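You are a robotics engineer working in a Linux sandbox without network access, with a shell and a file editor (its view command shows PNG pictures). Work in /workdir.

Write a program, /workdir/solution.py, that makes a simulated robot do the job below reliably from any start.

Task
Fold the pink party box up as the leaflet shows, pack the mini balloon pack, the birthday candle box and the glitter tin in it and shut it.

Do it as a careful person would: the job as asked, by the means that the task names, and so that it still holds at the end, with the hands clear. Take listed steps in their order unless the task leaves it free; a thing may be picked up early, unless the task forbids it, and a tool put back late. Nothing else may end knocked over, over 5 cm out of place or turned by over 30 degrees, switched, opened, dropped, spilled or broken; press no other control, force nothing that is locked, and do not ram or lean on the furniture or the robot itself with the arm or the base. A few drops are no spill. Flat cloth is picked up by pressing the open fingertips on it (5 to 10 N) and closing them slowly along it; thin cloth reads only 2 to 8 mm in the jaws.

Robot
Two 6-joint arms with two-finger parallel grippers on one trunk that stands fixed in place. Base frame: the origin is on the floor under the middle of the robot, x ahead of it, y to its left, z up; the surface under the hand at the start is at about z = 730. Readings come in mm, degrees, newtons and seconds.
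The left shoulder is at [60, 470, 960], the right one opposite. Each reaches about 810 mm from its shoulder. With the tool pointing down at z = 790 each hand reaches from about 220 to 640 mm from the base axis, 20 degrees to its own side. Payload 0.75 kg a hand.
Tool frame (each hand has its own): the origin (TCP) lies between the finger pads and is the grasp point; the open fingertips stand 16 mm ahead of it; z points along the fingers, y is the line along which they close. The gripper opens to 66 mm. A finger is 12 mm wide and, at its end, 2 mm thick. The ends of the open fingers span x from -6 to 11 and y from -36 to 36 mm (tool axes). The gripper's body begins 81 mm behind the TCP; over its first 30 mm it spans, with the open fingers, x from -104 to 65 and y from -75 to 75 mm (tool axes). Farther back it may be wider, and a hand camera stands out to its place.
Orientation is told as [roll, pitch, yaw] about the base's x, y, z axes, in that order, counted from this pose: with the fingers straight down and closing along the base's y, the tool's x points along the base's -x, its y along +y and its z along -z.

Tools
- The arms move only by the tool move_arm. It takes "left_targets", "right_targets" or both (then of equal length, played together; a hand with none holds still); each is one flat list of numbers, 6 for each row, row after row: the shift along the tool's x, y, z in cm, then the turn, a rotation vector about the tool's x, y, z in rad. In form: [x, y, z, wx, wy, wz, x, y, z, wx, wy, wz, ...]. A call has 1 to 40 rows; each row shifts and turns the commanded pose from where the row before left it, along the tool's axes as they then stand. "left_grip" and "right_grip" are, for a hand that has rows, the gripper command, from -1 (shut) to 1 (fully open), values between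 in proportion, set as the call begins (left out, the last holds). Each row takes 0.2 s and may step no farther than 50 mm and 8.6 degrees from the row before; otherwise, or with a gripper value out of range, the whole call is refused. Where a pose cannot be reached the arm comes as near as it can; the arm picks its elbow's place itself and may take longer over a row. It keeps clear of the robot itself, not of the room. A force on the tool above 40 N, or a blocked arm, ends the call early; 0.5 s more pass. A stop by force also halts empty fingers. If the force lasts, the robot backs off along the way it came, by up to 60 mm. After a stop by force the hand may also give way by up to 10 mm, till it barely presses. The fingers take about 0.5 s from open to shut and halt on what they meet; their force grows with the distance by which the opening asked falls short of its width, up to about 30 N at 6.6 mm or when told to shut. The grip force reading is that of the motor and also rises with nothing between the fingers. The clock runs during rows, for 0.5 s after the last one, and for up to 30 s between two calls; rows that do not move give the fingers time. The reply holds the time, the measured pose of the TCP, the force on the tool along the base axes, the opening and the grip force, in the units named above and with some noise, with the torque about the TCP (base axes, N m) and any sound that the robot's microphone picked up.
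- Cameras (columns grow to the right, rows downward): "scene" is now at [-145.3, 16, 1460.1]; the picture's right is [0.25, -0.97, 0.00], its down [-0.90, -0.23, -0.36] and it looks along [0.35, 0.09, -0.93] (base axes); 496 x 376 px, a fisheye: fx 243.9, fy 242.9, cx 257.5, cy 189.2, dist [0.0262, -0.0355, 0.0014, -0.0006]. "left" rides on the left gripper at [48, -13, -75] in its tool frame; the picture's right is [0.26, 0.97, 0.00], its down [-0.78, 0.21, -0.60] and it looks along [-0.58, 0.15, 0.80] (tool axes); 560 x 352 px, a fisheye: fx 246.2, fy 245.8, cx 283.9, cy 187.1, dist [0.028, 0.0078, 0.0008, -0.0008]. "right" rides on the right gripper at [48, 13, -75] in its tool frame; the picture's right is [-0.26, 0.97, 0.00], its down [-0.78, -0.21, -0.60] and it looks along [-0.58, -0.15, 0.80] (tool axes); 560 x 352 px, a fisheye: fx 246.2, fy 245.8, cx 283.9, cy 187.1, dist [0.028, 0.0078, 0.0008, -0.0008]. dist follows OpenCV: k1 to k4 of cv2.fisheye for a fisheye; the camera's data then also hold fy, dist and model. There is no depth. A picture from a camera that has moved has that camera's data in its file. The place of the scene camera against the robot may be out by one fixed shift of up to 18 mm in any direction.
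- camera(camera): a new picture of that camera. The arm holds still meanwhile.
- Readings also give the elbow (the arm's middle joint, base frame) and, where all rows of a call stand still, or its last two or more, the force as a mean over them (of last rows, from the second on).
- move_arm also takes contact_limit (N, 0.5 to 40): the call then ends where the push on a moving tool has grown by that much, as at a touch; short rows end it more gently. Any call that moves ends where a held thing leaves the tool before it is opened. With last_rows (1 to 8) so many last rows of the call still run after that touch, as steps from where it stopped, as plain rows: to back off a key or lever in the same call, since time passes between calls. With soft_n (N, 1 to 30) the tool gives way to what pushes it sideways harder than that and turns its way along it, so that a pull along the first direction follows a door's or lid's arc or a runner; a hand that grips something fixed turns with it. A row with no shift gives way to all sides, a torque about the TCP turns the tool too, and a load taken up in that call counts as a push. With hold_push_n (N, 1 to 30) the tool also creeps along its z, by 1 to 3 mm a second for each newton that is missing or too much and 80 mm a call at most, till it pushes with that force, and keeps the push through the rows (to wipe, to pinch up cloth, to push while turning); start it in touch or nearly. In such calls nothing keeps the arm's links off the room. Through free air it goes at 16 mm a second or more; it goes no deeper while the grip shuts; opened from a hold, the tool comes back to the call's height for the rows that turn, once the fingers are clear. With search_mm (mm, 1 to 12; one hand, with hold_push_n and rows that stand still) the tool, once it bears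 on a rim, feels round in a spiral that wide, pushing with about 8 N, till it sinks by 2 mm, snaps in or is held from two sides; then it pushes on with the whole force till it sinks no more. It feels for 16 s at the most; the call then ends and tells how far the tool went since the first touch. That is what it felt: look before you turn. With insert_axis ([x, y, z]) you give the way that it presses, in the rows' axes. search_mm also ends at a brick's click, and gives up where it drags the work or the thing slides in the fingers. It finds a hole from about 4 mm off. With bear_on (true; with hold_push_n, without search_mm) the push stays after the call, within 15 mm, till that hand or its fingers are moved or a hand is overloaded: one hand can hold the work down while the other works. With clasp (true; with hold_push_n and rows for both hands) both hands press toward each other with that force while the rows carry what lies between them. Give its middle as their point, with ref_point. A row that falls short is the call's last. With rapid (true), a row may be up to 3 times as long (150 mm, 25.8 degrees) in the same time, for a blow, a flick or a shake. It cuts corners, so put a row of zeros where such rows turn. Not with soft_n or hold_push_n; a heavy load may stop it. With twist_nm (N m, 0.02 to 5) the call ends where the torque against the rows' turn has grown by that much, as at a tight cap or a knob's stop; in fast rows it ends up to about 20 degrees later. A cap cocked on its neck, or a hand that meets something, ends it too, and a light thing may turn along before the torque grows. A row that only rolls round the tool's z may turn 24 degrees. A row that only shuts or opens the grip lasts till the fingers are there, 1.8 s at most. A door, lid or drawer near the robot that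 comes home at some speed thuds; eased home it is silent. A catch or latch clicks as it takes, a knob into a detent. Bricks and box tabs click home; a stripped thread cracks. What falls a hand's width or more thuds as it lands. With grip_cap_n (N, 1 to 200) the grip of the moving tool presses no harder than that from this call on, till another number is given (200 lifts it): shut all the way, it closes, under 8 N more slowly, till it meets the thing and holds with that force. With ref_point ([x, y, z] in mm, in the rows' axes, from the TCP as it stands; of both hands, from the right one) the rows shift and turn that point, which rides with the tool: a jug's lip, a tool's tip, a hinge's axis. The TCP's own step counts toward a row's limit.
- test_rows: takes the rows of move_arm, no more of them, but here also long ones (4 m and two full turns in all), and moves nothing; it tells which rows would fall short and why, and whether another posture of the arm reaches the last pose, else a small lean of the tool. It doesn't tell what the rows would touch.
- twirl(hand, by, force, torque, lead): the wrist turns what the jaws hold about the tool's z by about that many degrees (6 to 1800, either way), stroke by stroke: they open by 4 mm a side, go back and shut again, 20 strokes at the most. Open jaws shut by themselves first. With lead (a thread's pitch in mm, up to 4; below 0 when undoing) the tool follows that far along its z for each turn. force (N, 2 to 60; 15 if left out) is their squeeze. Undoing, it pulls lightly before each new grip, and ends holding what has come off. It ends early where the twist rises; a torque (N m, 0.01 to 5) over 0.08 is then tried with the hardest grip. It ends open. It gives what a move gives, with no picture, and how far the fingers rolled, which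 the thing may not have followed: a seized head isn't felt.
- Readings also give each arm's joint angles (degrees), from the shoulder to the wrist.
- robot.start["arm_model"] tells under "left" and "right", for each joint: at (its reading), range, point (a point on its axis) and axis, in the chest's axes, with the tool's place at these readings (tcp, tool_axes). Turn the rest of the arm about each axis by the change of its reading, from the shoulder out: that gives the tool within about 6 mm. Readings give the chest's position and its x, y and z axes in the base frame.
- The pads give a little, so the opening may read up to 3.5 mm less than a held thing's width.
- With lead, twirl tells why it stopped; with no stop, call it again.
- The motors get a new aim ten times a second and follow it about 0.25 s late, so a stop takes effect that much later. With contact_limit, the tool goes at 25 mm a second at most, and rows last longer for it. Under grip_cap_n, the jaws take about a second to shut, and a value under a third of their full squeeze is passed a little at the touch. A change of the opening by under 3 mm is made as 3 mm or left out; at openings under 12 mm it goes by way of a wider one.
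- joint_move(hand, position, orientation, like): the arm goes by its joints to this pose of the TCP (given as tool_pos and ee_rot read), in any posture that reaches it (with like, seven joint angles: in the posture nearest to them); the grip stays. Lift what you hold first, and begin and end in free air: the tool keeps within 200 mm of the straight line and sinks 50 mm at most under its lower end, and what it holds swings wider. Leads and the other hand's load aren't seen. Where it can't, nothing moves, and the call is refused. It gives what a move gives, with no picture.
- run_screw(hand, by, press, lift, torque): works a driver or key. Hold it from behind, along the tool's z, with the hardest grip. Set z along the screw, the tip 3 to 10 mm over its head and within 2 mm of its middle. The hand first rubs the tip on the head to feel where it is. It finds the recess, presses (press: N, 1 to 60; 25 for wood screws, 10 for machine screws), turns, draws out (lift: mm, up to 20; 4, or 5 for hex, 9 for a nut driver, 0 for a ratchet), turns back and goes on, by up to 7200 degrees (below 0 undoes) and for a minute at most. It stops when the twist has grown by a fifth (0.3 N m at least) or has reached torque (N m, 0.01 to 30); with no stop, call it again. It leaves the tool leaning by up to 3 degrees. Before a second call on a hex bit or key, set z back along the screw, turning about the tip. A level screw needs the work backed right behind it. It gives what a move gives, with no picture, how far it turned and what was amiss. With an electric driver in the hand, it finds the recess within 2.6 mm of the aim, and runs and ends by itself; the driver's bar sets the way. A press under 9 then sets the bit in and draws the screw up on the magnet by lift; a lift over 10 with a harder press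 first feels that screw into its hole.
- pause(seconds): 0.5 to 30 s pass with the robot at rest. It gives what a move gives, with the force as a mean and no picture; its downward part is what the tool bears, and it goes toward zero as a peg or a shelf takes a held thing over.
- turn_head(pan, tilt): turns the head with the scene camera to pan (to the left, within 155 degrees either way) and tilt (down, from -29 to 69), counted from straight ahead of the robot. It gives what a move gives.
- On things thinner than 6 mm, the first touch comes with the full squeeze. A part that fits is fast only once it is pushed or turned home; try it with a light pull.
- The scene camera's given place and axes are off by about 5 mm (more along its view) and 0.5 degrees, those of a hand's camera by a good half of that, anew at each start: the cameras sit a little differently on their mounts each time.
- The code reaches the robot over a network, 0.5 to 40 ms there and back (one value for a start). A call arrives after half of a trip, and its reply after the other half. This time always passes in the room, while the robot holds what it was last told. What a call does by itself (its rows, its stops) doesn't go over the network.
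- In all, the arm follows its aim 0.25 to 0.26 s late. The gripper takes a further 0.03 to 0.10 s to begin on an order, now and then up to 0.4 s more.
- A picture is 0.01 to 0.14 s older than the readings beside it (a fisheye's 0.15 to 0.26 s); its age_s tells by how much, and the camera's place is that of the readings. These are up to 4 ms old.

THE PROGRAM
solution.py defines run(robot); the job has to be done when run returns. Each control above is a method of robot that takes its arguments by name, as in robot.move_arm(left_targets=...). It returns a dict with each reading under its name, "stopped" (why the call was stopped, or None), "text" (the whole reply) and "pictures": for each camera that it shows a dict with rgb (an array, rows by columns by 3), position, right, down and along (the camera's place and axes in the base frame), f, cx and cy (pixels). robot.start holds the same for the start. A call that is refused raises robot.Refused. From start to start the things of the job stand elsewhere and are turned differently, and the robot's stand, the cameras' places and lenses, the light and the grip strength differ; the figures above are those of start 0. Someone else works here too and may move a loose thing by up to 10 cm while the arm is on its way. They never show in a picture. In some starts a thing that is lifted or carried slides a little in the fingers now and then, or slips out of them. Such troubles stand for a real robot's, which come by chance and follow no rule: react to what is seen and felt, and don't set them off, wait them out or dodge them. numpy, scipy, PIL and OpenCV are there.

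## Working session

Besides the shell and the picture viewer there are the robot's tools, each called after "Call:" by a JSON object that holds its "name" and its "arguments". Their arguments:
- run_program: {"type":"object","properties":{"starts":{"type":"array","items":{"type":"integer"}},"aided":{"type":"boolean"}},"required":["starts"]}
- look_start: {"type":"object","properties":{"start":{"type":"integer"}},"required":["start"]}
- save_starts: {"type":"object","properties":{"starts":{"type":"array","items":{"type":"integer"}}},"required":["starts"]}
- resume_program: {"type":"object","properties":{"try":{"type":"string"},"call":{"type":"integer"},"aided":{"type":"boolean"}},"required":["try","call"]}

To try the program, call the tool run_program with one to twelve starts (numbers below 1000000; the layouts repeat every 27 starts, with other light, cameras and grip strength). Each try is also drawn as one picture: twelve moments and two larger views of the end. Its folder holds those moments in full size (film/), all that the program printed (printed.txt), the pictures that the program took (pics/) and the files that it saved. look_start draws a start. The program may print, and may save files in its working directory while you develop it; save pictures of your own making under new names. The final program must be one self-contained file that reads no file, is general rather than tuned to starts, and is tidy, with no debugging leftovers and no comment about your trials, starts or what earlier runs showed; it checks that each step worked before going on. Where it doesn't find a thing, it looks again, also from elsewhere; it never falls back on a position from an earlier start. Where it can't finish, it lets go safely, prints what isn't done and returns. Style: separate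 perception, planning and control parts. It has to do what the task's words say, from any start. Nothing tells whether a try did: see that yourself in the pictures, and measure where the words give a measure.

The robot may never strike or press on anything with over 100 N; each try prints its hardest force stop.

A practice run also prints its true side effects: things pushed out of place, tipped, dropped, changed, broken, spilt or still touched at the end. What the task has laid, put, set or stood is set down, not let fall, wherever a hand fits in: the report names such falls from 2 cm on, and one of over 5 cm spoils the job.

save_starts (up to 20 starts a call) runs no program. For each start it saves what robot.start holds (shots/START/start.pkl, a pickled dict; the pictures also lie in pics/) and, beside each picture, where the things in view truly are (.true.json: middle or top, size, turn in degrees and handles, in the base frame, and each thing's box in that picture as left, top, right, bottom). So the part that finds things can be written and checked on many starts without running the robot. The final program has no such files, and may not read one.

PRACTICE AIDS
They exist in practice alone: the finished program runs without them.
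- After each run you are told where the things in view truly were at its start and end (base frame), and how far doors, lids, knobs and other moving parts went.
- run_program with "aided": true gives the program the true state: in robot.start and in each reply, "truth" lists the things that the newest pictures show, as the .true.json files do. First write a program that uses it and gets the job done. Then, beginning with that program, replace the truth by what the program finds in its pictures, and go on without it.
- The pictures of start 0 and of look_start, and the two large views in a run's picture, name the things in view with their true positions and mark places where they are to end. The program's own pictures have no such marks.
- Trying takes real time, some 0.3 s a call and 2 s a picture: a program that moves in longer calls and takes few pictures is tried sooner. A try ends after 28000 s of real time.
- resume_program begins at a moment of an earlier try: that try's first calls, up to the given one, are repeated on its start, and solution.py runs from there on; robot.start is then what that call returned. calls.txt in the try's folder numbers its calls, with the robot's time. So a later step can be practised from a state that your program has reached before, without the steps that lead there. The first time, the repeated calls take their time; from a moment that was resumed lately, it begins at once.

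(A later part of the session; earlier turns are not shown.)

```bash
cd /workdir; sed -n 320,345p src/steps.py; cat src/control.py
```

```text
        way = [pose(t * shift) @ side_grip(box, side, *(np.array(first) + t * np.subtract(last, first)))
               for t in np.linspace(0, 1, 10)[1:]]
        self.move(arm, way, speed=60, partner=pose(shift) @ self.other(arm).goal if slide else None)
        box = self.box = Box(*(box.place + shift), box.angles)
        self.wait(SETTING_TIME / 2)
        self.move(arm, [side_grip(box, side, 62, 32), side_grip(box, side, 48, 36)], speed=60)
        self.let_go(arm, 30, 45)
        self.box = box.folded({names[1]: 38})
        self.look(arm, expected={names[0]: 42})
        self.check_fold(names[0], 20)

    def hold_ridge(self, side, lean=18):
        """That side's hand holds the box down by its finished wall."""
        arm = self.arm_at(side)
        self.approach(arm, lambda box: backed(ridge_hold(box, side, lean), 50), 50)
        self.press(arm, ridge_hold(self.box, side, lean), 16)

    def draw_ears(self, side):
        """Two fingers bear on the ears' top edges and draw them together, which holds both long walls upright."""
        arm = self.arm_at(side)
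        self.approach(arm, lambda box: raised(backed(ear_draw(box, side, 0)[0], 50), 30), ear_draw(self.box, side, 0)[1])
        stance, gap = ear_draw(self.box, side, 0)
        self.move(arm, [raised(stance, 14)], gap=gap)
        self.press(arm, stance, 6)
        for part in (0.33, 0.67, 1):
            stance, gap = ear_draw(self.box, side, part)
from plan import *

# ---------------------------------------------------------------------------
# Control. A hand's pose is that of the point between the ends of its fingers.
# ---------------------------------------------------------------------------

TIP = pose([2.5, 0, 16])
OPENING = 66.0
SAG = np.array([0.15, 0.152, 0.135, 0.85, 0.85, 0.85])
DEAD_BAND = np.array([0.27, 0.0, 0.48, 0.18, 0.16, 0.38])
DEAD_BAND_BY_LOAD = np.array([0.0, 0.093, 0.0, 0.0, 0.0, 0.0])
PUSH_GAIN = 1.3
ROW_TIME = 0.2
ROW_LIMIT = (48.0, 8.4)
JOINT_STEP = 10.0
NOTHING = np.empty((0, 3))


def camera_mount(side):
    m = 1 if side == "left" else -1
    axes = np.array([[0.2560 * m, 0.9667, 0], [-0.7757, 0.2054 * m, -0.5968], [-0.5769, 0.1528 * m, 0.8024]])
    return pose([48, -13 * m, -75], Rotation.from_matrix(axes.T).as_matrix())


class Head:
    """Carries the scene camera. Its errors are a shift and a turn."""

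    doubt = np.array([12.0] * 3 + [0.6] * 3)
    closeness = 0.3

    def __init__(self):
        self.errors = np.zeros(6)

    def camera_at(self, told, errors=None):
        e = self.errors if errors is None else errors
        return told @ pose(e[:3], from_rotvec(e[3:]))


class Arm:
    """One arm: its calibration, its state and the rows that drive it."""

    doubt = np.array([0.7, 0.7, 0.7, 2.0, 2.0, 3.0, 6.0, 6.0, 4.0, 3.0, 3.0, 3.0, 0.35, 0.35, 0.35])
    closeness = 1.0

    def __init__(self, start, side):
        self.side = side
        self.chain = Chain(start, side)
        self.mount = camera_mount(side)
        self.errors = np.zeros(15)
        self.joints = self.chain.home.copy()
        self.carried = NOTHING
        self.read(start)
        self.resync()

    def hand_at(self, q, errors=None):
        """True hand pose for joint readings. Errors: joint zeros, shoulder shift, camera shift and turn."""
        e = self.errors if errors is None else errors
        return pose(e[6:9]) @ self.chain.forward(q + e[:6]) @ TIP

    def camera_at(self, q, errors=None):
        e = self.errors if errors is None else errors
        mount = pose(e[9:12], from_rotvec(e[12:15])) @ pose(rotation=self.mount[:3, :3])
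        return self.hand_at(q, e) @ inverse(TIP) @ pose(self.mount[:3, 3]) @ mount

    def joints_for(self, hand, seed=None):
        """Joint readings for a hand pose, next to the seed if one is given; None if out of reach."""
        tool = pose(-self.errors[6:9]) @ hand @ inverse(TIP)
        q = self.chain.posture(tool) if seed is None else self.chain.solve(tool, seed + self.errors[:6])
        if q is None or not self.chain.within(q - self.errors[:6]):
            return None
        return q - self.errors[:6]

    def reach(self, hand, seed=None):
        """Joint readings for a hand pose that the arm has to reach."""
        q = self.joints_for(hand, seed)
        if q is None:
            raise Trouble(f"the {self.side} arm does not reach {np.round(hand[:3, 3])}")
        return q

    @property
    def hand(self):
        return self.hand_at(self.joints)

    @property
    def goal(self):
        return self.hand_at(self.aim)

    def read(self, reply):
        s = self.side
        self.reading = pose(reply[s + "_tool_pos"], from_rpy(reply[s + "_ee_rot"]))
        rough = np.array(reply[s + "_joint angles"], float)[JOINTS]
        fine = self.chain.solve(self.reading, rough)
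        self.joints = rough if fine is None or np.abs(fine - rough).max() > 1 else fine
        self.gap = reply[s + "_finger_gap"]
        self.force = np.array(reply.get(s + "_mean force", reply[s + "_contact_force"]), float)

    def resync(self):
        """The robot has set its command so that the arm stays; how exactly is not known."""
        self.command = self.chain.forward(self.joints - SAG * self.chain.load(self.joints))
        self.command_known = False
        self.aim = self.joints.copy()
        self.lead = np.zeros(6)
        self.trim = np.zeros(6)
        self.push, self.push_point = np.zeros(3), np.zeros(3)

    def rest_on(self, finger):
        """Takes the pose that the hand has got to as its aim, bearing on one fingertip. Returns pose and tip."""
        self.aim, self.trim[:] = self.joints.copy(), 0
        self.push_point = np.array([1.2, finger * self.gap / 2, 0])
        return self.hand, apply(self.hand, self.push_point)

    def command_for(self, q):
        """The commanded pose that takes the joints on to q, given their sag and their friction."""
        self.lead = np.clip(self.lead + (q - self.aim) / 0.15, -1, 1)
        self.aim = q
        weight, load = self.chain.load(q), self.chain.load(q, -PUSH_GAIN * self.push, apply(TIP, self.push_point))
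        if self.push[2] < -4:
            self.lead[1] = np.sign(weight - load)[1]
        band = DEAD_BAND + DEAD_BAND_BY_LOAD * np.abs(weight)
        return self.chain.forward(q + self.trim - SAG * load + band * self.lead)

    def row_to(self, command):
        step = inverse(self.command) @ command
        self.command = command
        return [*(step[:3, 3] / 10), *np.radians(to_rotvec(step[:3, :3]))]


class Body:
    """Both arms, moved by hand poses in the base frame."""

    def __init__(self, robot):
        self.robot = robot
        self.left, self.right = Arm(robot.start, "left"), Arm(robot.start, "right")
        self.heard = ""
        self.box = None

    def take(self, reply):
        self.left.read(reply)
        self.right.read(reply)
        self.heard += str(reply.get("heard", ""))
        return reply

    def call(self, control, **arguments):
        """Runs one of the robot's controls and takes in its readings."""
        try:
            return self.take(control(**arguments))
        except self.robot.Refused as refusal:
            self.left.resync()
            self.right.resync()
            raise Trouble(str(refusal)) from None

    def wake(self, arm):
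        """Makes the commanded pose known; the hand has to be in free air."""
        q = arm.joints
        command = arm.chain.forward(q - SAG * arm.chain.load(q))
        self.call(self.robot.joint_move, hand=arm.side, position=command[:3, 3].tolist(),
                  orientation=to_rpy(command[:3, :3]).tolist())
        arm.resync()
        arm.command, arm.command_known, arm.aim = command, True, q

    def other(self, arm):
        return self.right if arm is self.left else self.left

    def play(self, arm, path, gap=None, still=0, partner=None, **options):
        """Runs through joint positions while the other hand goes to `partner`."""
        paths, other = {arm: list(path)}, self.other(arm)
        if partner is not None:
            paths[other] = [other.reach(blend(other.goal, partner, (i + 1) / len(path)), other.aim) for i in range(len(path))]
        rows = {mover: [] for mover in paths}
        for i in range(len(path) + still):
            ends = {mover: (mover.command, mover.command_for(qs[min(i, len(qs) - 1)])) for mover, qs in paths.items()}
            parts = 1 + int(max((np.array(gap_between(*pair)) / ROW_LIMIT).max() for pair in ends.values()))
            for mover, pair in ends.items():
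                rows[mover] += [mover.row_to(blend(*pair, (part + 1) / parts)) for part in range(parts)]
        order = dict(options)
        if gap is not None:
            order[arm.side + "_grip"] = float(np.clip(2 * gap / OPENING - 1, -1, 1))
        for first in range(0, len(rows[arm]), 40):
            for mover in rows:
                order[mover.side + "_targets"] = np.ravel(rows[mover][first:first + 40]).tolist()
            reply = self.call(self.robot.move_arm, **order)
            if not reply["stopped"] and "out of reach" not in reply["text"]:
                continue
            kept = other.aim, other.push
            arm.resync()
            other.resync()
            if len(arm.carried) or "left the tool" not in (reply["stopped"] or ""):
                raise Trouble((reply["stopped"] or f"the {arm.side} arm fell short").split(";")[0])
            if partner is None and kept[1].any():
                other.push = kept[1]
                self.play(other, [kept[0]])
            reached = np.abs(np.array(path) - arm.joints).max(1).argmin()
            return self.play(arm, path[reached:], gap, still, partner, **options)

    @staticmethod
    def line(arm, *poses, speed=110, spin=30):
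        """Joint positions along straight lines through the poses."""
        path, here = [arm.aim], arm.goal
        for target in poses:
            distance, angle = gap_between(here, target)
            rows = max(1, int(np.ceil(max(distance / speed, angle / spin) / ROW_TIME)))
            while True:
                part = [path[-1]]
                for row in range(1, rows + 1):
                    part.append(arm.reach(blend(here, target, row / rows), part[-1]))
                if np.abs(np.diff(part, axis=0)).max() < JOINT_STEP or rows > 60:
                    break
                rows += 1 + rows // 2
            path += part[1:]
            here = target
        return path[1:]

    def move(self, arm, poses, speed=110, spin=30, **options):
        self.play(arm, self.line(arm, *poses, speed=speed, spin=spin), **options)

    def swing(self, arm, target, gap=None, **options):
        """To a pose by the joints, round what stands in the way."""
        if not arm.command_known:
            self.wake(arm)
        path = [arm.aim]
        for stop in free_way(arm, self.other(arm), self.box, arm.reach(target), max(arm.gap, gap or 0)):
            probe = [arm.chain.forward(q) for q in np.linspace(path[-1], stop, 11)]
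            distance, angle = 10 * np.max([gap_between(a, b) for a, b in zip(probe, probe[1:])], axis=0)
            rows = int(np.ceil(max(distance / 35, angle / 6.8, np.abs(stop - path[-1]).max() / 8, 1)))
            path += list(np.linspace(path[-1], stop, rows + 1)[1:])
        arm.trim[:] = 0
        self.play(arm, path[1:], gap=gap, **options)

    def grip(self, arm, gap, still=2, **options):
        self.play(arm, [arm.aim], gap=gap, still=still, **options)

    def glide(self, arm, target, **options):
        """Comes down to a pose exactly: no joint turns back on the last stretch, and the error on the way is taken up."""
        end = arm.reach(target, arm.aim)
        near = arm.reach(raised(target, 9), end)
        step = np.where(near < end, -1, 1) * np.maximum(np.abs(near - end), 0.4)
        self.play(arm, self.line(arm, arm.hand_at(end + 2.5 * step)) + [end + 1.7 * step, end + step], **options)
        arm.trim += np.clip(arm.aim - arm.joints, -1, 1)
        self.play(arm, [end + step / 2, end], **options)

    def lower(self, arm, target, **options):
        """Comes straight down to a pose, and takes up what the arm stays too high."""
        self.move(arm, [target], **options)
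        short = (arm.hand - target)[2, 3]
        if short > 9:
            raise Trouble(f"something is in the way of the {arm.side} hand")
        if short > 2:
            self.move(arm, [raised(target, 1 - min(short, 7))], **options)

    def press(self, arm, contact, force):
        """Comes down on a surface and bears on it."""
        self.glide(arm, contact)
        arm.push, arm.push_point = -min(force, 12) * Z, np.zeros(3)
        self.play(arm, [arm.aim])
        arm.push = -force * Z
        self.move(arm, [raised(contact, (arm.hand - contact)[2, 3])])

    def let_up(self, arm, poses, **options):
        """Stops pushing and moves on."""
        arm.push = np.zeros(3)
        self.move(arm, poses, **options)

    def wait(self, seconds):
        self.call(self.robot.pause, seconds=seconds)

    def arm_at(self, side):
        return self.left if side == LEFT else self.right

    def let_go(self, arm, gap=44, distance=70):
        here = arm.goal
        self.let_up(arm, [here, here, backed(here, distance)], gap=gap, grip_cap_n=200)

    def release(self, arm):
        """Takes away a hand that bears on something."""
        self.let_up(arm, [backed(arm.hand, 12), backed(arm.hand, 90)])

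    def park(self, arm, **options):
        self.swing(arm, hand_pose(PARKING[arm.side], -Z, -X), **options)
```

```bash
cd /workdir; cat src/plan.py; cat src/watch.py
```

```text
from room import *

# ---------------------------------------------------------------------------
# Planning: hand poses for the moves that fold the box
# ---------------------------------------------------------------------------


PARKING = {"left": (330, 400, 1010), "right": (330, -150, 1000)}


def hand_pose(point, pointing, camera):
    """The fingers point along `pointing`; the small camera is on the side of `camera`."""
    z = unit(pointing)
    y = unit(np.cross(z, camera))
    return pose(point, np.column_stack([np.cross(y, z), y, z]))


def slant(side, outward, ahead=0.0):
    """Downward; the wrist stands out to one side of the box and towards its lid by these angles."""
    return -unit([np.tan(np.radians(ahead)), side * np.tan(np.radians(outward)), 1])


def pitched(x, angle, height=0.0):
    """The blank raised, with its lid end turned up about the line across it at x."""
    return pose(height * Z) @ hinge([x, 0, 0], Y, -angle)


def drag_stance(box):
    """Both fingertips on the blank's floor, at the end of it where the hand has more room."""
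    return max((box.frame @ hand_pose([x, 0, CARD + 1], -Z, -X) for x in (35, -30)),
               key=lambda hand: min(40, room_left(apply(hand, PALM))))


def lever_stance(box):
    """One fingertip inside the front wall's crease, the other beyond its edge: the pose, the first one's inset, the span.

    A flat wall is taken at its thumb notch, which leaves the jaws more room."""
    panel, angle = PANELS["front wall"], np.radians(box.angles["front wall"])
    length, aside = (47.0, -1.2) if angle < 0.15 else (panel.length, 30.0)
    reach, height = length * np.cos(angle), length * np.sin(angle)
    inset = np.clip(61 - reach, 6, 16)
    pivot = panel.crease - panel.out * inset + aside * Y + CARD / 2 * Z
    hand = box.frame @ pose(pivot, turn(panel.axis, -2.65)) @ hand_pose(panel.out * 65.3 / 2, -Z, Y)
    return hand, inset, inset + reach - 0.09 * height


def wall_grip(box, angle):
    """The front wall pinched from its edge, as it stands at that angle."""
    return box.folded({"front wall": angle}).frames()["front wall"] @ hand_pose([-72.5, 30, CARD / 2], X, Y)


def flap_grip(box, side, y):
    """A flat side flap pinched from its end, with the fingertips that far from the box's middle."""
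    return box.frames()[SIDE_NAME[side] + " outer wall"] @ hand_pose([-5, side * y, CARD / 2], -side * Y, -X)


def flap_lowered(place, height, roll, bend):
    """The right hand holds the blank by its flap; the blank's left end is rolled down, and the flap bent up."""
    tilt = pose(height * Z) @ hinge([0, -83.3, 0], X, -roll)
    return flap_grip(Box(*place, {"right outer wall": bend}, tilt), RIGHT, 132)


def back_grip(box):
    """The back wall pinched from its left upper corner."""
    return box.frames()["back wall"] @ hand_pose([96.5, 71, CARD / 2], turn(Z, -41) @ -Y, X)


def hold_down(box, side):
    """Both fingertips on a flat outer wall."""
    return box.frame @ hand_pose([0, side * 118, CARD + 1], slant(side, 22), side * Y)


# The hand's slant (outward, ahead) and its turn about itself at the start, the middle and the end of an ear's way.
EAR_STANCE = {
    (LEFT, "back"): ((39, 41, 41), (5, -13, -20), (113, 158, 142)),
    (LEFT, "front"): ((32, 26, 26), (1, 2, 4), (82, 56, 50)),
    (RIGHT, "back"): ((29, 31, 30), (-1, -15, -20), (104, 133, 135)),
    (RIGHT, "front"): ((17, 18, 32), (-7, -9, 8), (76, 38, 26)),
}
EAR_GAP = {"back": 36.0, "front": 26.0}


def ear_push(box, side, end, angle, away=0.0):
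    """The ear stands between the fingers, and the outer one's tip pushes it near its lower edge."""
    name, sign = f"{SIDE_NAME[side]} {end} ear", 1 if end == "back" else -1
    outward, ahead, spin = (np.interp(angle, [0, 72, 144], knots) for knots in EAR_STANCE[side, end])
    wall = np.interp(angle, [0, 100], [box.angles[end + " wall"], 90])
    axes, ear = box.frame[:3, :3], box.folded({name: angle, end + " wall": wall}).frames()[name]
    reach = np.interp(angle, [0, 80, 144], [37, 31, 38])
    tip = hand_pose(apply(ear, [sign * 65.5, side * (80 + reach), 0]),
                    axes @ slant(side, outward, ahead), axes @ turn(Z, side * spin) @ X)
    finger = np.array([1, sign * side, 1])
    depth = apply(inverse(ear) @ tip, FINGER[FINGER[:, 2] == 0] * finger)[:, 2].max()
    return pose(-(depth + away) * ear[:3, 2]) @ tip @ pose([0, -finger[1] * EAR_GAP[end] / 2, 0])


def side_wall(box, side, outer, top, inner):
    """The inner wall's frame with the three creases of that side at these angles."""
    name = SIDE_NAME[side]
    angles = {name + " outer wall": outer, name + " wall top": top, name + " inner wall": inner}
    return box.folded(angles).frames()[name + " inner wall"]


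def side_grip(box, side, outer, top):
    """The inner wall pinched from its edge."""
    return side_wall(box, side, outer, top, 0) @ hand_pose([-14, side * 177, CARD / 2], -side * Y, X)


def astride(box, side, tip, gap, lean):
    """The jaws close across a side of the box; `tip` is the end of the finger that is nearer to the box's middle."""
    hand = hand_pose((0, 0, 0), box.frame[:3, :3] @ slant(side, lean), box.frame[:3, 0])
    return pose(tip + gap / 2 * hand[:3, 1] * np.sign(hand[:3, 1] @ box.frame[:3, 1] * side)) @ hand


def flap_sweep(box, side, gap):
    """The inner finger comes down outside a raised side flap and, well below its edge, pushes it over the ears."""
    edge = apply(inverse(box.frame) @ box.frames()[SIDE_NAME[side] + " inner wall"], [0, side * 199, 0])
    out, low = max(side * edge[1], 130) + 24, np.clip(edge[2] - 18, 45, 63)
    stations = ((out, edge[2] + 30), (out, low), (out - 40, low), (75, 63), (44, 63))
    return [astride(box, side, apply(box.frame, [-14, side * y, z]), gap, 0) for y, z in stations]


def roll_push(box, side, angles, reach, gap, lean=0.0):
    """The inner finger bears with its tip on the inner wall, that far from its crease."""
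    return astride(box, side, apply(side_wall(box, side, *angles), [-14, side * (145 + reach), -1]), gap, lean)


def flap_watch(box, side):
    """The hand stands over a side flap that is to be rolled."""
    return box.frame @ hand_pose([-14, side * 150, 130], -Z, X)


def wall_squeeze(box, side, height, gap, lean):
    """The jaws astride a side wall, the outer fingertip against it at that height."""
    return astride(box, side, apply(box.frame, [-14, side * 84.8, height]), -gap, lean)


def ridge_hold(box, side, lean=18):
    """Both fingertips on top of a finished side wall."""
    return box.frame @ hand_pose([-10, side * 80, 60], slant(side, lean), side * Y)


def ear_draw(box, side, part):
    """The fingers lie across the top edges of both ears and have drawn them that part of the way: pose and gap."""
    name = SIDE_NAME[side]
    goal = {"front wall": 91, "back wall": 94.5, name + " front ear": 104, name + " back ear": 104}
    frames = box.folded({crease: box.angles[crease] + part * (goal[crease] - box.angles[crease]) for crease in goal}).frames()
    a, b = (apply(frames[f"{name} {end} ear"], [sign * 95.5, side * 116.6, CARD / 2])
            for end, sign in (("front", -1), ("back", 1)))
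    hand = hand_pose((a + b) / 2, box.frame[:3, :3] @ slant(side, 48), side * box.frame[:3, 1])
    return hand @ pose([-8, 0, 9]), np.linalg.norm(a - b) - 8


def wall_pinch(box, side):
    """A finished side wall between the jaws."""
    return box.frame @ hand_pose([-24, side * 80, 30], -Z, X)


def goods_grip(frame, pitch):
    """A thing taken by its long sides. Its frame lies under its middle, with x along its length."""
    return frame @ hand_pose([-1, 0, 5.5], slant(LEFT, 0, -pitch), X)


def lid_flap(name, side):
    """For a flap of the lid: the way along its crease to the end where the hand is, and a point on that crease."""
    if name == "tuck flap":
        return side * Y, PANELS[name].crease + side * 48 * Y
    return X, PANELS[name].crease + 174 * X


def corner_grip(box, name, side, angle, slope=30, camera=1):
    """A flap of the lid pinched from its corner."""
    along, point = lid_flap(name, side)
    out, a = PANELS[name].out, np.radians(slope)
    grip = hand_pose(point + 28 * out, -along * np.cos(a) - out * np.sin(a), camera * out)
    return box.folded({name: angle}).frames()[name] @ grip


def crimp_grip(box, name, side, angle, gap, slope=62, camera=1):
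    """The jaws astride a crease of the lid: one finger behind the lid, the other with its tip on the flap."""
    along, point = lid_flap(name, side)
    out, a, frames = PANELS[name].out, np.radians(slope), box.folded({name: angle}).frames()
    tip = apply(inverse(frames["lid"]) @ frames[name], point - 20 * along + 34 * out - 3.5 * Z)
    return frames["lid"] @ hand_pose(tip - gap / 2 * Z, -along * np.cos(a) - out * np.sin(a), -camera * along)


TUCKED = 121.0


def lid_span(box, lid, tuck):
    """Where one fingertip bears on the lid and the other on the tuck flap."""
    frames = box.folded({"lid": lid, "tuck flap": tuck}).frames()
    return apply(frames["lid"], [170, 22, -0.5]), apply(frames["tuck flap"], [232, 22, -0.5])


def lid_hand(box, lid, tuck, gap, finger):
    """The jaws astride the tuck flap's crease, with the back finger (1) on the lid or the front one (-1) on the flap."""
    level = unit(np.subtract(*lid_span(box, np.clip(lid, 20, 58), TUCKED)))
    left, tip = box.frame[:3, 1], lid_span(box, lid, tuck)[finger < 0]
    return hand_pose(tip - finger * level * gap / 2, turn(level, -8) @ np.cross(left, level), -left)


def viewpoint(target, bearing, tilt, spin, distance):
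    """The hand's camera is that far from the target; the fingers lean by `tilt` and point towards `bearing`."""
    axes = turn(turn(Z, bearing) @ -Y, tilt) @ turn(Z, spin) @ FINGERS_DOWN
    return pose(target - axes @ (distance * unit([-0.27, 0, 1]) + [45, 0, -91]), axes)


# Hand poses from which the blank's pictures tell an arm's errors apart best.
CALIBRATION_POSES = {
    "left": [viewpoint([400, 230, TABLE], *stance) for stance in (
        (-30, 20, -90, 200), (-45, 20, -120, 200), (60, 45, 135, 240), (75, 35, -120, 200),
        (-180, 35, -45, 200), (60, 50, 15, 240), (-15, 30, 45, 200), (-75, 40, 150, 200))],
    "right": [viewpoint([370, 150, TABLE], *stance) for stance in (
        (60, 40, -75, 240), (30, 25, 15, 200), (120, 55, -30, 280), (120, 45, 45, 240),
        (30, 25, -180, 200), (105, 35, -165, 200), (75, 40, 105, 240), (75, 55, -90, 240))],
}
SURVEY_STANCE = {"left": (-50, 25, 50, 330), "right": (60, 25, -60, 330)}
SEARCH_POSES = [viewpoint([x, y, TABLE], 45, 10, 0, 300) for x, y in ((310, -130), (450, -180), (450, -30), (330, 60))]


def survey_pose(arm, box):
    """The hand's camera looks at the box, or as near to it as the arm reaches."""
    middle = np.array([340, 110, TABLE + 30])
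    target = np.clip(box.frame[:3, 3], middle - [10, 30, 0], middle + [60, 80, 0])
    hands = [viewpoint(point, *SURVEY_STANCE[arm.side]) for point in np.linspace(target, middle, 5)]
    return next((hand for hand in hands if arm.joints_for(backed(hand, -10)) is not None), hands[-1])


def plan_grasp(arm, name, frame, box, spot):
    """The hand's poses for taking a thing and, in the box's frame, for setting it down on the spot.

    The hand is to keep clear of the box, and the arm is to be as little stretched as may be."""
    card, skin, choices = cKDTree(box_points(box)), hand_points(GOODS[name][1] + 9), []

    def strain(hand, q):
        points = apply(hand, skin)
        room = min(room_left(points[-len(PALM):]), card.query(points)[0].min() + 4)
        return 3 * max(0, 10 - room) + max(0, 50 - q[2]) + max(0, 42 - q[2])
    for pitch in (18, 22, 26, 30, 34):
        place = goods_grip(pose(spot), pitch)
        end = arm.joints_for(box.frame @ place)
        if end is None:
            continue
        placing = pitch + strain(box.frame @ place, end)
        for spin in np.arange(0, 360, 20) if name == "glitter tin" else (0, 180, -8, 8, 172, 188):
            pick = goods_grip(frame @ pose(rotation=turn(Z, spin)), pitch)
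            q = arm.joints_for(pick)
            if q is not None and abs(q[5]) < 166 and arm.joints_for(raised(pick, 80), q) is not None:
                crooked = 0 if name == "glitter tin" else abs(wrap(spin, 180))
                rolling = abs(q[5] - end[5]) + 2 * abs(q[5] - arm.aim[5])
                choices.append((placing + strain(pick, q) + crooked + rolling / 60, pick, place))
    if not choices:
        raise Trouble(f"the {name} is out of reach")
    return min(choices, key=lambda choice: choice[0])[1:]
from control import *
from sight import *

# ---------------------------------------------------------------------------
# Looking: takes the pictures and keeps track of where things are
# ---------------------------------------------------------------------------

HEAD_POSES = ((10, 54), (30, 62), (-5, 62))
TABLE_MIDDLE = (350, 200, 0)
GOODS_MIDDLE = np.array([410, -120, TABLE + 25])
GOODS_LEVELS = (TABLE + 9, TABLE)


class Lookout(Body):

    def __init__(self, robot):
        super().__init__(robot)
        self.head = Head()
        self.box = Box(*TABLE_MIDDLE)

    def view(self, arm=None):
        """A picture from a hand's camera, or else from the scene camera."""
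        name = arm.side if arm else "scene"
        if arm:
            self.wait(0.5)
        picture = self.robot.camera(camera=name)["pictures"][name]
        if arm:
            return View(picture, arm, arm.joints.copy())
        axes = np.array([picture["right"], picture["down"], picture["along"]]).T
        return View(picture, self.head, pose(picture["position"], Rotation.from_matrix(axes).as_matrix()))

    def look(self, *arms, expected=(), lifted=False):
        """Sees where the box is now. `expected` tells how far the creases that were worked on should be folded."""
        views = [self.view()] + [self.view(arm) for arm in arms]
        self.box = track(views, self.box.folded(dict(expected)), list(expected), lifted)
        if not lifted and not shows(views, self.box):
            raise Trouble("the box is not where it was")

    def find_box(self):
        """Looks all over the table for the box, if need be with the head turned. Returns the picture that shows it."""
        for pan, tilt in HEAD_POSES:
            self.call(self.robot.turn_head, pan=pan, tilt=tilt)
            scene = self.view()
            box = search_table(scene, Box(*TABLE_MIDDLE, self.box.angles), 220, range(-72, 73, 4))
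            box = fit_outline([scene], box, doubt_of(box, 10), (30, 20, 12, 8))[0]
            if shows([scene], box):
                self.box = box
                return scene
        raise Trouble("the box is not to be seen")

    def survey(self, creases):
        """Finds the box anew and looks from three sides how far these creases are folded."""
        views = [self.find_box()]
        if creases:
            for arm in (self.left, self.right):
                self.swing(arm, survey_pose(arm, self.box), gap=OPENING)
                views.append(self.view(arm))
                self.park(arm)
        for _ in range(2):
            self.box = track(views, self.box, creases)

    def calibrate(self):
        """Pictures of the flat blank from many sides tell how far hands and cameras are from where they are read."""
        self.find_box()
        self.park(self.right, gap=OPENING)
        for _ in range(3):
            before, views = self.box.place, []
            for arm in (self.left, self.right):
                for hand in CALIBRATION_POSES[arm.side]:
                    self.swing(arm, hand, gap=OPENING)
                    views.append(self.view(arm))
                self.park(arm)
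            views.append(self.find_box())
            if np.abs(self.box.place - before).max() < 5:
                break
        carriers = [self.left, self.right, self.head]
        self.box = fit_outline(views, self.box, doubt_of(self.box, 30), (45, 35, 25, 15, 8, 5, 4, 3), carriers)[0]
        if sum(blur(view, self.box) > 0.8 for view in views) > 3:
            for carrier in carriers:
                carrier.errors[:] = 0
            raise Trouble("the cameras do not agree on the blank")

    def locate(self, name, views, near, reach, levels=GOODS_LEVELS):
        top = spot_goods(views, name, near, reach)
        return None if top is None else fit_goods(views, name, top, levels)

    def find(self, name):
        """The frame under one of the goods; the right hand looks from several places if the scene camera fails."""
        frame = self.locate(name, [self.view()], GOODS_MIDDLE, 260)
        for hand in SEARCH_POSES:
            if frame is None:
                self.swing(self.right, hand, gap=OPENING)
                frame = self.locate(name, [self.view(), self.view(self.right)], GOODS_MIDDLE, 320)
        if frame is None:
            raise Trouble(f"the {name} is not to be seen")
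        return frame
```

```bash
cd /workdir; python3 dev/rollstat.py 089; cat dev/rollstat.py; cat dev/traced.py; cat dev/full.py
```

```text
89_104 l fw88 bw89 o44 t38 | 99/11 99/53 96/62g24.2 70/110g9.9 88* 88
89_104 r fw88 bw89 o47 t39 | 99/8 99/45 STOP 99/45g49.3 99/53g30.8 88* 88
089_82 l fw88 bw83 o42 t37 | 96/14 96/55 93/69g22.7 70/110g9.9 83* 83
089_82 r fw88 bw88 o45 t40 | 99/9 99/48 99/60g22.0 70/110g9.9 90* 90
089_83 l fw88 bw88 o41 t38 | 99/11 99/52 96/63g23.9 70/110g10.1 81* 81
089_83 r fw88 bw88 o46 t39 | 99/10 99/49 99/60g22.1 76/94g13.8 70 80* 80
089_90 l fw88 bw87 o43 t37 | 99/11 99/53 99/62g23.8 70/110g10.1 81* 81
089_90 r fw88 bw87 o47 t41 | 99/10 99/48 STOP 99/48g50.3 99/52g30.8 81* 81
089_92 l fw88 bw87 o41 t41 | 98/10 98/52 98/62g23.6 70/110g10.0 82* 82
089_92 r fw88 bw87 o47 t39 | 99/10 99/47 96/62g21.6 70/110g9.9 91* 91
089_94 l fw93 bw88 o42 t38 | 75/18 STOP
089_94 l fw87 bw87 o48 t48 | 95/15 98/52 94/66g23.2 70/110g9.7 84* 84
089_94 r fw87 bw87 o43 t40 | 99/10 99/50 99/61g22.4 70/110g9.9 85* 85
089_97 l fw88 bw87 o43 t38 | 99/10 99/55 99/64g23.4 70/110g10.1 81* 81
089_97 r fw88 bw87 o46 t40 | 99/10 99/50 99/59g23.1 76/95g14.0 70 76 80* 80 80
089_98 l fw88 bw85 o42 t38 | 96/15 96/58 89/73g22.7 69/111g9.9 82* 82
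089_98 r fw88 bw88 o49 t40 | 99/10 99/51 99/62g22.1 70/110g10.1 90* 90
"""rollstat.py RUN... : true angles and forces in each roll_side"""
import sys,glob,re
for run in sys.argv[1:]:
  for d in sorted(glob.glob('/workdir/runs/%s*'%run)):
    try: L=open(d+'/trace.txt').read().split('\n')
    except OSError: continue
    A={}; out=None
    for l in L:
        if 'LOOK' not in l and 'SURVEY' not in l: A.update({k:int(v) for k,v in re.findall(r' (\w+)=(-?\d+)',l)})
        m=re.search(r'== roll_side\[(-?1)',l)
        if m:
            if out: print(out)
            s='l' if m[1]=='1' else 'r'; out='%s %s fw%d bw%d o%d t%d |'%(d[-11:].replace('start',''),s,A['fw'],A['bw'],A.get(s+'ow',0),A.get(s+'wt',0)); k=0; continue
        if out and (' roll_side:' in l or ' lock_tab:' in l) and 'LOOK' not in l and ' g' in l:
            k+=1; g=re.search(r' g([\d.]+) F\[(\S+) (\S+) (\S+)\]',l)
            if 'roll_side:' in l.split()[2] and k in(2,5,6,7): out+=' %d/%d'%(A.get(s+'wt',0),A.get(s+'iw',0))+('g%s'%g[1] if k>5 else '')
            elif 'lock_tab' in l.split()[2]: out+=' %d'%A.get(s+'wt',0)
            if 'click' in l: out+='*'
            if 'STOP' in l: out+=' STOP'
        if out and ('==' in l or 'CLEAR' in l): print(out); out=None
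"""Job with a trace of every call (uses the truth only for printing)"""
import sys; sys.path[:0]=['/workdir/dev','/workdir/src']
from base import Logged, readlog
from steps import *
import pickle,copy,inspect,time
np.set_printoptions(suppress=True,linewidth=200,precision=1)
def sh(n): return ''.join(w[0] for w in n.split())+('g' if 'wing' in n else '') if ' ' in n else n
def f(v,p=0): return '['+' '.join('%.*f'%(p,x) for x in v)+']'
SKIP={'take','call','play','move','grip','wait','view','let_up','where','say','look','views','attempt','run','<lambda>','<listcomp>'}
class Traced(Job):
    ARM=('errors','command','command_known','aim','lead','trim','push','push_point')
    def __init__(s,robot,resume=None):
        s.tf=open('trace.txt','w'); s.T={}; s.G={}; s.ang={n:0. for n in CREASES}; s.shown=dict(s.ang); s.now=robot.start.get('t',0); s.true=None; s.states={}; s.mover=None; s.base=0
        super().__init__(Logged(robot)); s.truth(robot.start)
        if resume:
            S=pickle.load(open('/workdir/runs/%s/states.pkl'%resume[0],'rb')); k=resume[1]; d=S[k]; s.base=k
            for a,x in zip((s.left,s.right),d['arms']): a.__dict__.update(x)
            s.head.errors=d['head']; s.box=Box(*d['box'][0],*d['box'][1:]); s.__dict__.update({k:v for k,v in d['job'].items()}); s.ang={**d['ang'],**{n:x['now'] for n,x in s.T.items() if n in PANELS}}
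    @property
    def ncall(s): return s.base+s.robot.n-1
    def keep(s,label):
        s.states[s.ncall]=copy.deepcopy(dict(arms=[{k:getattr(a,k) for k in s.ARM} for a in(s.left,s.right)],head=s.head.errors,box=(s.box.place,s.box.angles,s.box.tilt),ang=s.ang,job={k:getattr(s,k) for k in('first_place','spot')}))
        pickle.dump(s.states,open('states.pkl','wb')); s.say('== %s'%label)
    def say(s,t): s.tf.write('%d %.0fs %s\n'%(s.ncall,s.now,t)); s.tf.flush()
    def where(s):
        out=[]; fr=inspect.currentframe()
        while fr:
            n=fr.f_code.co_name
            if n not in SKIP and '/src/' in fr.f_code.co_filename: out.append(n+(':%d'%fr.f_lineno if fr.f_code.co_filename.endswith('steps.py') and not any(':' in x for x in out) else ''))
            fr=fr.f_back
        k=[i for i,x in enumerate(out) if ':' in x]
        return '<'.join(out[max(0,k[0]-1):k[0]+2] if k else out[:1])
    def truth(s,o):
        if 'truth' not in o: return
        t=o['truth']; t=t['things'] if isinstance(t,dict) else t
        s.G.update({x['name']:x for x in t}); s.T={x['name'].replace('pink party ','').replace('box ',''):x for x in t}
        s.ang.update({n:x['now'] for n,x in s.T.items() if n in PANELS})
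        if 'box' not in s.T: return
        b=s.T['box']; p=np.array(b['centre'][:2]+[b['yaw']+90],float); N=[n for n in s.T if n in PANELS]
        def mk(x): return Box(*x[:3],s.ang,pose(x[3]*Z,from_rotvec([*x[4:],0])))
        def res(x):
            F=mk(x).frames(); r=[apply(F['floor'],CARD/2*Z)-b['centre']]
            for n in N:
                d=apply(F[n],PANELS[n].crease)-s.T[n]['pivot']; ax=F[n][:3,:3]@PANELS[n].axis; r+=[d-ax*(d@ax),30*np.cross(ax,s.T[n]['axis'])]
            return np.concatenate(r+[.01*x[3:]])
        s.true=mk(least_squares(res,np.r_[p,b['centre'][2]-731,0,0],max_nfev=8).x)
    def take(s,o):
        super().take(o); s.truth(o); s.now=o.get('t',s.now); a=s.mover; t=s.where()
        if a:
            B=(s.true or s.box).frame; t+=' %s %s e%s g%.1f F%s'%(a.side[0],f((inverse(B)@a.hand)[:3,3]),f(B[:3,:3].T@(a.hand-a.goal)[:3,3]),a.gap,f(B[:3,:3].T@a.force))
        ch=[n for n in CREASES if abs(s.ang[n]-s.shown[n])>2.5]; t+=' '+' '.join('%s=%.0f'%(sh(n),s.ang[n]) for n in ch); s.shown.update({n:s.ang[n] for n in ch})
        if s.true:
            p=np.r_[s.true.frame[:2,3],heading(s.true.frame),s.true.frame[2,3]-TABLE]
            if np.abs(p-getattr(s,'shownp',0)).max()>2.5: t+=' box'+f(p); s.shownp=p
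        if o.get('stopped'): t+=' STOP '+o['stopped'][:80]
        if o.get('heard'): t+=' HEARD '+str(o['heard'])
        if 'out of reach' in o.get('text',''): t+=' OUT '+[v for k,v in o.items() if 'out of reach' in k][0][:110]
        if a or ch or not t.startswith(('calib','approach')): s.say(t)
        return o
    def play(s,a,*x,**k):
        s.mover=a
        try: return super().play(a,*x,**k)
        finally: s.mover=None
    def view(s,arm=None):
        v=super().view(arm); s.truth(s.robot.last); s.robot.note('view',cam=arm.side if arm else 'scene',state=v.state,errors=v.carrier.errors.copy()); return v
    def look(s,*arms,expected=(),lifted=False):
        s.robot.note('look',box=(s.box.place,s.box.angles,s.box.tilt),expected=dict(expected),lifted=lifted); pre=s.box
        try: super().look(*arms,expected=expected,lifted=lifted)
        finally:
            s.robot.note('seen',box=(s.box.place,s.box.angles,s.box.tilt),true=s.true and (s.true.place,s.true.angles,s.true.tilt))
            def d(a,b): e=inverse(b.frame)@a.frame; return f(e[:3,3],1)+f(to_rotvec(e[:3,:3]),1)
            s.say('LOOK '+s.where()+' moved'+d(s.box,pre)+(' err'+d(s.box,s.true) if s.true else '')+' '+' '.join('%s=%.0f'%(sh(n),s.box.angles[n])+('(%.0f)'%s.ang[n] if n in s.T else '') for n in CREASES if n in expected or (n in s.T and abs(s.box.angles[n]-s.ang[n])>4)))
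    def locate(s,name,*a,**k):
        F=super().locate(name,*a,**k); t=[x for n,x in s.G.items() if n.endswith(name)]; s.robot.note('locate',good=name,frame=F)
        s.say('LOCATE %s %s'%(name,None if F is None else f([*F[:3,3],heading(F)],1)+(' true%s'%f(t[0]['centre'][:2]+[t[0]['foot_top_z'][0],t[0]['yaw']+90]) if t else ''))); return F
    def calibrate(s):
        super().calibrate(); s.say('CAL %s %s %s box%s true%s'%(f(s.left.errors,1),f(s.right.errors,1),f(s.head.errors,1),f(s.box.place,1),s.true and f(s.true.place,1)))
    def survey(s,creases):
        super().survey(creases); s.say('SURVEY %s true%s '%(f(s.box.place),s.true and f(s.true.place))+' '.join('%s=%.0f(%.0f)'%(sh(n),s.box.angles[n],s.ang[n]) for n in creases))
    def clear_hands(s):
        e=sys.exc_info()[1]; s.say('CLEAR %s'%e); super().clear_hands()
for name in 'get_ready raise_long_walls drag_blank lever_front_wall raise_front_wall hand_over crease_left_flap take_back_wall crease_right_flap raise_back_wall fold_ears hold fold_ear close_left_side close_right_side raise_side draw_ears roll_side pack fold_lid_flaps fold_wing shut_lid'.split():
    def wrapit(name):
        def g(s,*a,**k): s.keep(name+str(list(a) or '')); return getattr(Job,name)(s,*a,**k)
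        return g
    setattr(Traced,name,wrapit(name))
SKIP.add('g')
import sys; sys.path.insert(0,'/workdir/dev')
from traced import *
def run(robot):
    Traced(robot).run()
```

```bash
cd /workdir; grep -n "STOP\|CLEAR" runs/089_*/trace.txt | cut -c1-260; echo; awk '/== fold_ears/{p=1} p{print} /== close_right_side/{exit}' runs/089_start94/trace.txt | cut -c1-200 | tail -90
```

```text
runs/089_start104/trace.txt:240:299 476s roll_side:363<close_right_side r [-6 -68 30] e[4 -0 10] g31.0 F[3 6 -1] riw=45 STOP stopped in row 1 (right hand): the held thing left the tool; the commanded pose 
runs/089_start104/trace.txt:416:496 799s CLEAR None
runs/089_start82/trace.txt:417:499 795s CLEAR None
runs/089_start83/trace.txt:415:497 786s CLEAR None
runs/089_start90/trace.txt:229:285 470s roll_side:363<close_right_side r [-13 -69 27] e[4 -1 7] g31.6 F[-7 -11 1] riw=48 STOP stopped in row 1 (right hand): the held thing left the tool; the commanded pose 
runs/089_start90/trace.txt:404:482 788s CLEAR None
runs/089_start92/trace.txt:421:502 817s CLEAR None
runs/089_start94/trace.txt:215:277 437s roll_side:358<close_left_side l [-19 81 60] e[2 6 17] g65.2 F[1 0 3] lfe=89 lbe=89 low=89 lwt=75 liw=18 STOP stopped in row 13 (left hand): the force on the tool passed its limit at 41 N (t
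runs/089_start94/trace.txt:216:277 437s CLEAR stopped in row 13 (left hand): the force on the tool passed its limit at 41 N (the readings are from after the stop)
runs/089_start94/trace.txt:465:556 879s CLEAR None
runs/089_start97/trace.txt:413:495 787s CLEAR None
runs/089_start98/trace.txt:423:506 812s CLEAR None

237 377s fold_ear:268<fold_ears l [54 113 17] e[1 -1 3] g36.1 F[-8 2 5] 
238 381s fold_ear:269<fold_ears l [9 43 24] e[-0 0 1] g36.1 F[-6 5 6] bw=73 lbe=139
239 389s fold_ear:270<fold_ears 
240 392s fold_ear:272<fold_ears l [9 83 88] e[-4 0 -1] g36.1 F[1 -0 -6] lbe=83
242 393s fold_ear:273<fold_ears 
243 393s LOOK fold_ear:273<fold_ears moved[-0.1 -0.3 0.0][0.0 -0.0 -0.2] err[-6.0 3.2 -0.0][-0.2 -0.2 -0.1] lbe=85(83) rfe=85(80)
243 393s == close_left_side
243 393s == raise_side[1]
244 399s swing<approach:39<raise_side l [-20 189 77] e[-0 -1 1] g40.0 F[2 -0 -5] 
247 400s LOOK approach:40<raise_side moved[-0.3 -0.3 0.0][0.0 -0.0 0.3] err[-6.3 3.1 -0.0][-0.1 -0.2 0.1] rfe=85(80)
248 402s raise_side:317<close_left_side l [-21 144 41] e[-0 1 1] g40.3 F[-1 3 -6] lwt=65 liw=4
249 404s pinch:46<raise_side l [-21 143 42] e[-0 0 1] g2.0 F[-0 3 -1] lwt=81 liw=7
250 406s raise_side:322<close_left_side l [-21 82 91] e[0 4 -0] g2.1 F[-6 10 1] low=78 lwt=38 liw=-2
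251 411s raise_side:324<close_left_side 
252 412s raise_side:325<close_left_side l [-21 127 81] e[0 -0 -0] g2.1 F[7 -5 -3] low=47
253 414s let_go<raise_side:326<close_left_side l [-21 131 124] e[-0 -2 -1] g30.1 F[-1 -1 -6] low=42
255 415s raise_side:328<close_left_side 
256 415s LOOK raise_side:328<close_left_side moved[0.3 -0.8 0.0][-0.0 -0.0 0.0] err[-6.0 2.3 0.0][-0.1 -0.2 0.1] low=42(42) rfe=85(80)
257 417s release<close_left_side:400<close_side r [-4 -142 92] e[0 -0 2] g60.3 F[7 10 -4]  box[352 148 -0 -0]
257 417s == draw_ears[-1]
258 419s swing<approach:39<draw_ears r [-3 -100 116] e[-1 1 -1] g47.5 F[7 10 -5] 
261 420s LOOK approach:40<draw_ears moved[-1.8 -4.1 0.0][0.0 -0.0 -0.6] err[-5.7 3.7 0.0][-0.0 -0.4 -0.1] rfe=85(80)
262 421s draw_ears:342<close_left_side r [-6 -69 67] e[-2 -1 -0] g47.5 F[-6 -8 5] 
263 422s press<draw_ears:343<close_left_side r [-11 -66 60] e[-1 1 -1] g47.5 F[-6 -8 6] 
264 423s press<draw_ears:343<close_left_side r [-5 -67 55] e[-1 1 1] g47.3 F[-6 -7 5] 
265 424s press<draw_ears:343<close_left_side r [-5 -66 54] e[1 1 1] g46.9 F[-1 -1 8] 
266 425s press<draw_ears:343<close_left_side r [-5 -66 54] e[0 1 -0] g46.8 F[-5 -4 7] 
267 426s draw_ears:347<close_left_side r [-8 -61 53] e[-1 2 2] g46.5 F[-5 -8 12] bw=77 rfe=86 rbe=91
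268 427s draw_ears:348<close_left_side r [-8 -62 50] e[-1 2 -1] g35.6 F[-4 -7 9] fw=83 bw=80
269 428s draw_ears:347<close_left_side r [-7 -58 50] e[0 1 2] g35.1 F[-4 -7 12] rfe=91 rbe=94
270 429s draw_ears:348<close_left_side r [-7 -59 47] e[0 1 -0] g25.9 F[-4 -7 12] fw=88 bw=83
271 429s draw_ears:347<close_left_side r [-7 -57 47] e[2 0 3] g25.3 F[-5 -10 16] rfe=93
272 430s draw_ears:348<close_left_side r [-6 -57 45] e[3 -0 1] g18.9 F[-4 -8 15] fw=93 bw=88 row=1
272 430s == roll_side[1]
274 432s roll_side:354<close_left_side 
275 432s LOOK roll_side:354<close_left_side moved[0.3 1.2 -0.0][0.0 0.0 1.5] err[-6.0 3.4 0.5][0.1 0.1 0.2] rfe=85(92) rbe=85(95)
276 433s roll_side:357<close_left_side l [-21 199 65] e[-1 -0 1] g65.9 F[2 -2 4] 
277 437s roll_side:358<close_left_side l [-19 81 60] e[2 6 17] g65.2 F[1 0 3] lfe=89 lbe=89 low=89 lwt=75 liw=18 STOP stopped in row 13 (left hand): the force on the tool passed its limit at 41 N (t
277 437s CLEAR stopped in row 13 (left hand): the force on the tool passed its limit at 41 N (the readings are from after the stop)
278 438s back_out:613<clear_hands r [-11 -58 45] e[0 1 -1] g20.3 F[7 10 -6] lwt=78 rfe=90 rbe=84
279 440s back_out:614<clear_hands r [-16 -94 75] e[-1 0 -2] g36.3 F[7 9 -6] lbe=93 rfe=78 rbe=79
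280 441s back_out:613<clear_hands l [-25 82 60] e[-1 1 -2] g62.2 F[-1 1 -6] lbe=89 liw=13
281 443s back_out:614<clear_hands l [-20 97 146] e[-0 0 -3] g65.9 F[1 2 -6] fw=82 bw=77 lwt=48 liw=8 box[357 124 2 -4]
282 444s park<clear_hands:606 
283 449s park<clear_hands:606 r [-46 -265 270] e[-0 1 -0] g36.3 F[1 2 -4] lfe=84 lbe=83 low=48 box[356 119 4 -0]
284 450s park<clear_hands:606 
285 456s park<clear_hands:606 l [-5 281 279] e[-0 -1 -1] g65.9 F[1 -1 -5] 
286 457s find_box 
288 460s swing l [-91 50 240] e[-1 -2 1] g65.9 F[1 0 3] 
289 461s survey 
291 464s swing l [-7 280 279] e[-1 -2 -2] g65.9 F[-1 -1 -5] 
292 467s swing r [-78 -42 245] e[-1 -0 0] g65.9 F[-4 -13 -4] 
293 468s survey 
295 471s swing r [-47 -266 270] e[-2 1 0] g65.9 F[7 9 1] 
295 471s SURVEY [350 122 4] true[356 119 4] low=47(48) lwt=48(48) liw=9(8) rfe=85(78) rbe=78(79)
295 471s == close_left_side
296 477s swing<approach:39<close_left_side l [-20 154 131] e[-1 0 1] g65.9 F[2 -2 3] 
299 478s LOOK approach:40<close_left_side moved[-0.3 -0.6 0.0][-0.0 -0.0 0.1] err[-5.5 3.1 0.3][-0.1 0.0 0.1] fw=93(82) rfe=85(78)
299 478s == draw_ears[-1]
300 484s swing<approach:39<draw_ears r [2 -107 110] e[-0 0 -1] g33.0 F[0 1 4] 
303 485s LOOK approach:40<draw_ears moved[-0.2 1.1 0.0][0.0 -0.0 -0.0] err[-5.7 4.1 0.2][0.0 -0.1 0.2] rfe=85(78)
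304 486s draw_ears:342<close_left_side r [-0 -72 62] e[-1 -2 -1] g33.0 F[-6 -7 6] 
305 487s press<draw_ears:343<close_left_side r [-5 -68 56] e[-1 -0 -1] g33.0 F[-7 -6 5] 
306 488s press<draw_ears:343<close_left_side r [-1 -67 52] e[0 2 4] g32.8 F[-8 -6 8] 
307 489s press<draw_ears:343<close_left_side r [-5 -66 50] e[1 3 1] g34.4 F[1 2 7] bw=81 box[359 119 6 -0]
308 490s press<draw_ears:343<close_left_side r [-5 -67 50] e[1 2 -0] g34.2 F[-2 1 6] 
309 491s draw_ears:347<close_left_side r [-5 -65 50] e[4 -0 3] g34.3 F[-6 -8 11] rfe=82 rbe=83
310 492s draw_ears:348<close_left_side r [-5 -65 48] e[3 -0 0] g26.2 F[-5 -6 10] bw=84
311 493s draw_ears:347<close_left_side r [-5 -62 48] e[6 -3 2] g25.8 F[-4 -6 14] rfe=86 rbe=86
312 494s draw_ears:348<close_left_side r [-5 -63 46] e[6 -3 -0] g21.1 F[-5 -7 12] fw=87 bw=87
313 494s draw_ears:347<close_left_side r [-5 -59 46] e[8 -4 2] g20.9 F[-2 -7 13] rfe=91 rbe=92
314 495s draw_ears:348<close_left_side r [-5 -58 46] e[8 -3 2] g21.0 F[-3 -6 14] 
314 495s == roll_side[1]
316 497s roll_side:354<close_left_side 
317 497s LOOK roll_side:354<close_left_side moved[4.0 -0.4 -0.0][0.0 0.0 2.1] err[-5.4 3.7 0.4][0.1 -0.1 0.1] rfe=85(92) rbe=77(93)
318 498s roll_side:357<close_left_side l [-21 191 63] e[-1 1 -0] g65.9 F[1 -1 3] 
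319 502s roll_side:358<close_left_side l [-20 75 45] e[-1 0 2] g65.9 F[-4 9 4] lfe=90 lbe=90 low=90 lwt=95 liw=15
320 503s roll_side:363<close_left_side l [-20 67 34] e[-0 1 1] g45.2 F[-5 8 6] lwt=98 liw=29
321 504s roll_side:363<close_left_side l [-20 71 26] e[-0 1 1] g35.1 F[0 1 5] liw=43 rfe=94
322 505s roll_side:363<close_left_side l [-19 73 21] e[0 -0 1] g30.9 F[-0 -2 6] liw=52 rbe=95
323 507s roll_side:364<close_left_side l [-19 77 20] e[0 -0 3] g23.2 F[-6 7 9] lwt=94 liw=66
324 509s roll_side:367<close_left_side l [-19 83 21] e[1 -0 2] g9.7 F[5 -6 -0] lwt=70 liw=110
325 511s lock_tab:374<roll_side l [-19 84 19] e[0 -1 2] g10.4 F[-5 10 6] lwt=84 liw=96 HEARD click
326 516s lock_tab:384<roll_side 
327 517s lock_tab:385<roll_side l [-21 85 25] e[-2 -0 -1] g26.5 F[5 -7 -5] 
328 519s pinch:46<close_left_side l [-21 84 25] e[-2 -0 -1] g8.5 F[5 -8 -1] 
329 521s close_left_side:406<close_side r [-4 -102 125] e[2 -0 -0] g29.7 F[7 7 -5] rfe=80 rbe=83
331 522s close_left_side:407<close_side 
332 522s LOOK close_left_side:407<close_side moved[-0.3 0.6 0.0][0.0 -0.0 -0.3] err[-5.4 4.1 -0.5][-0.0 0.0 -0.1] rfe=80(80) rbe=76(83)
332 522s == close_right_side
```

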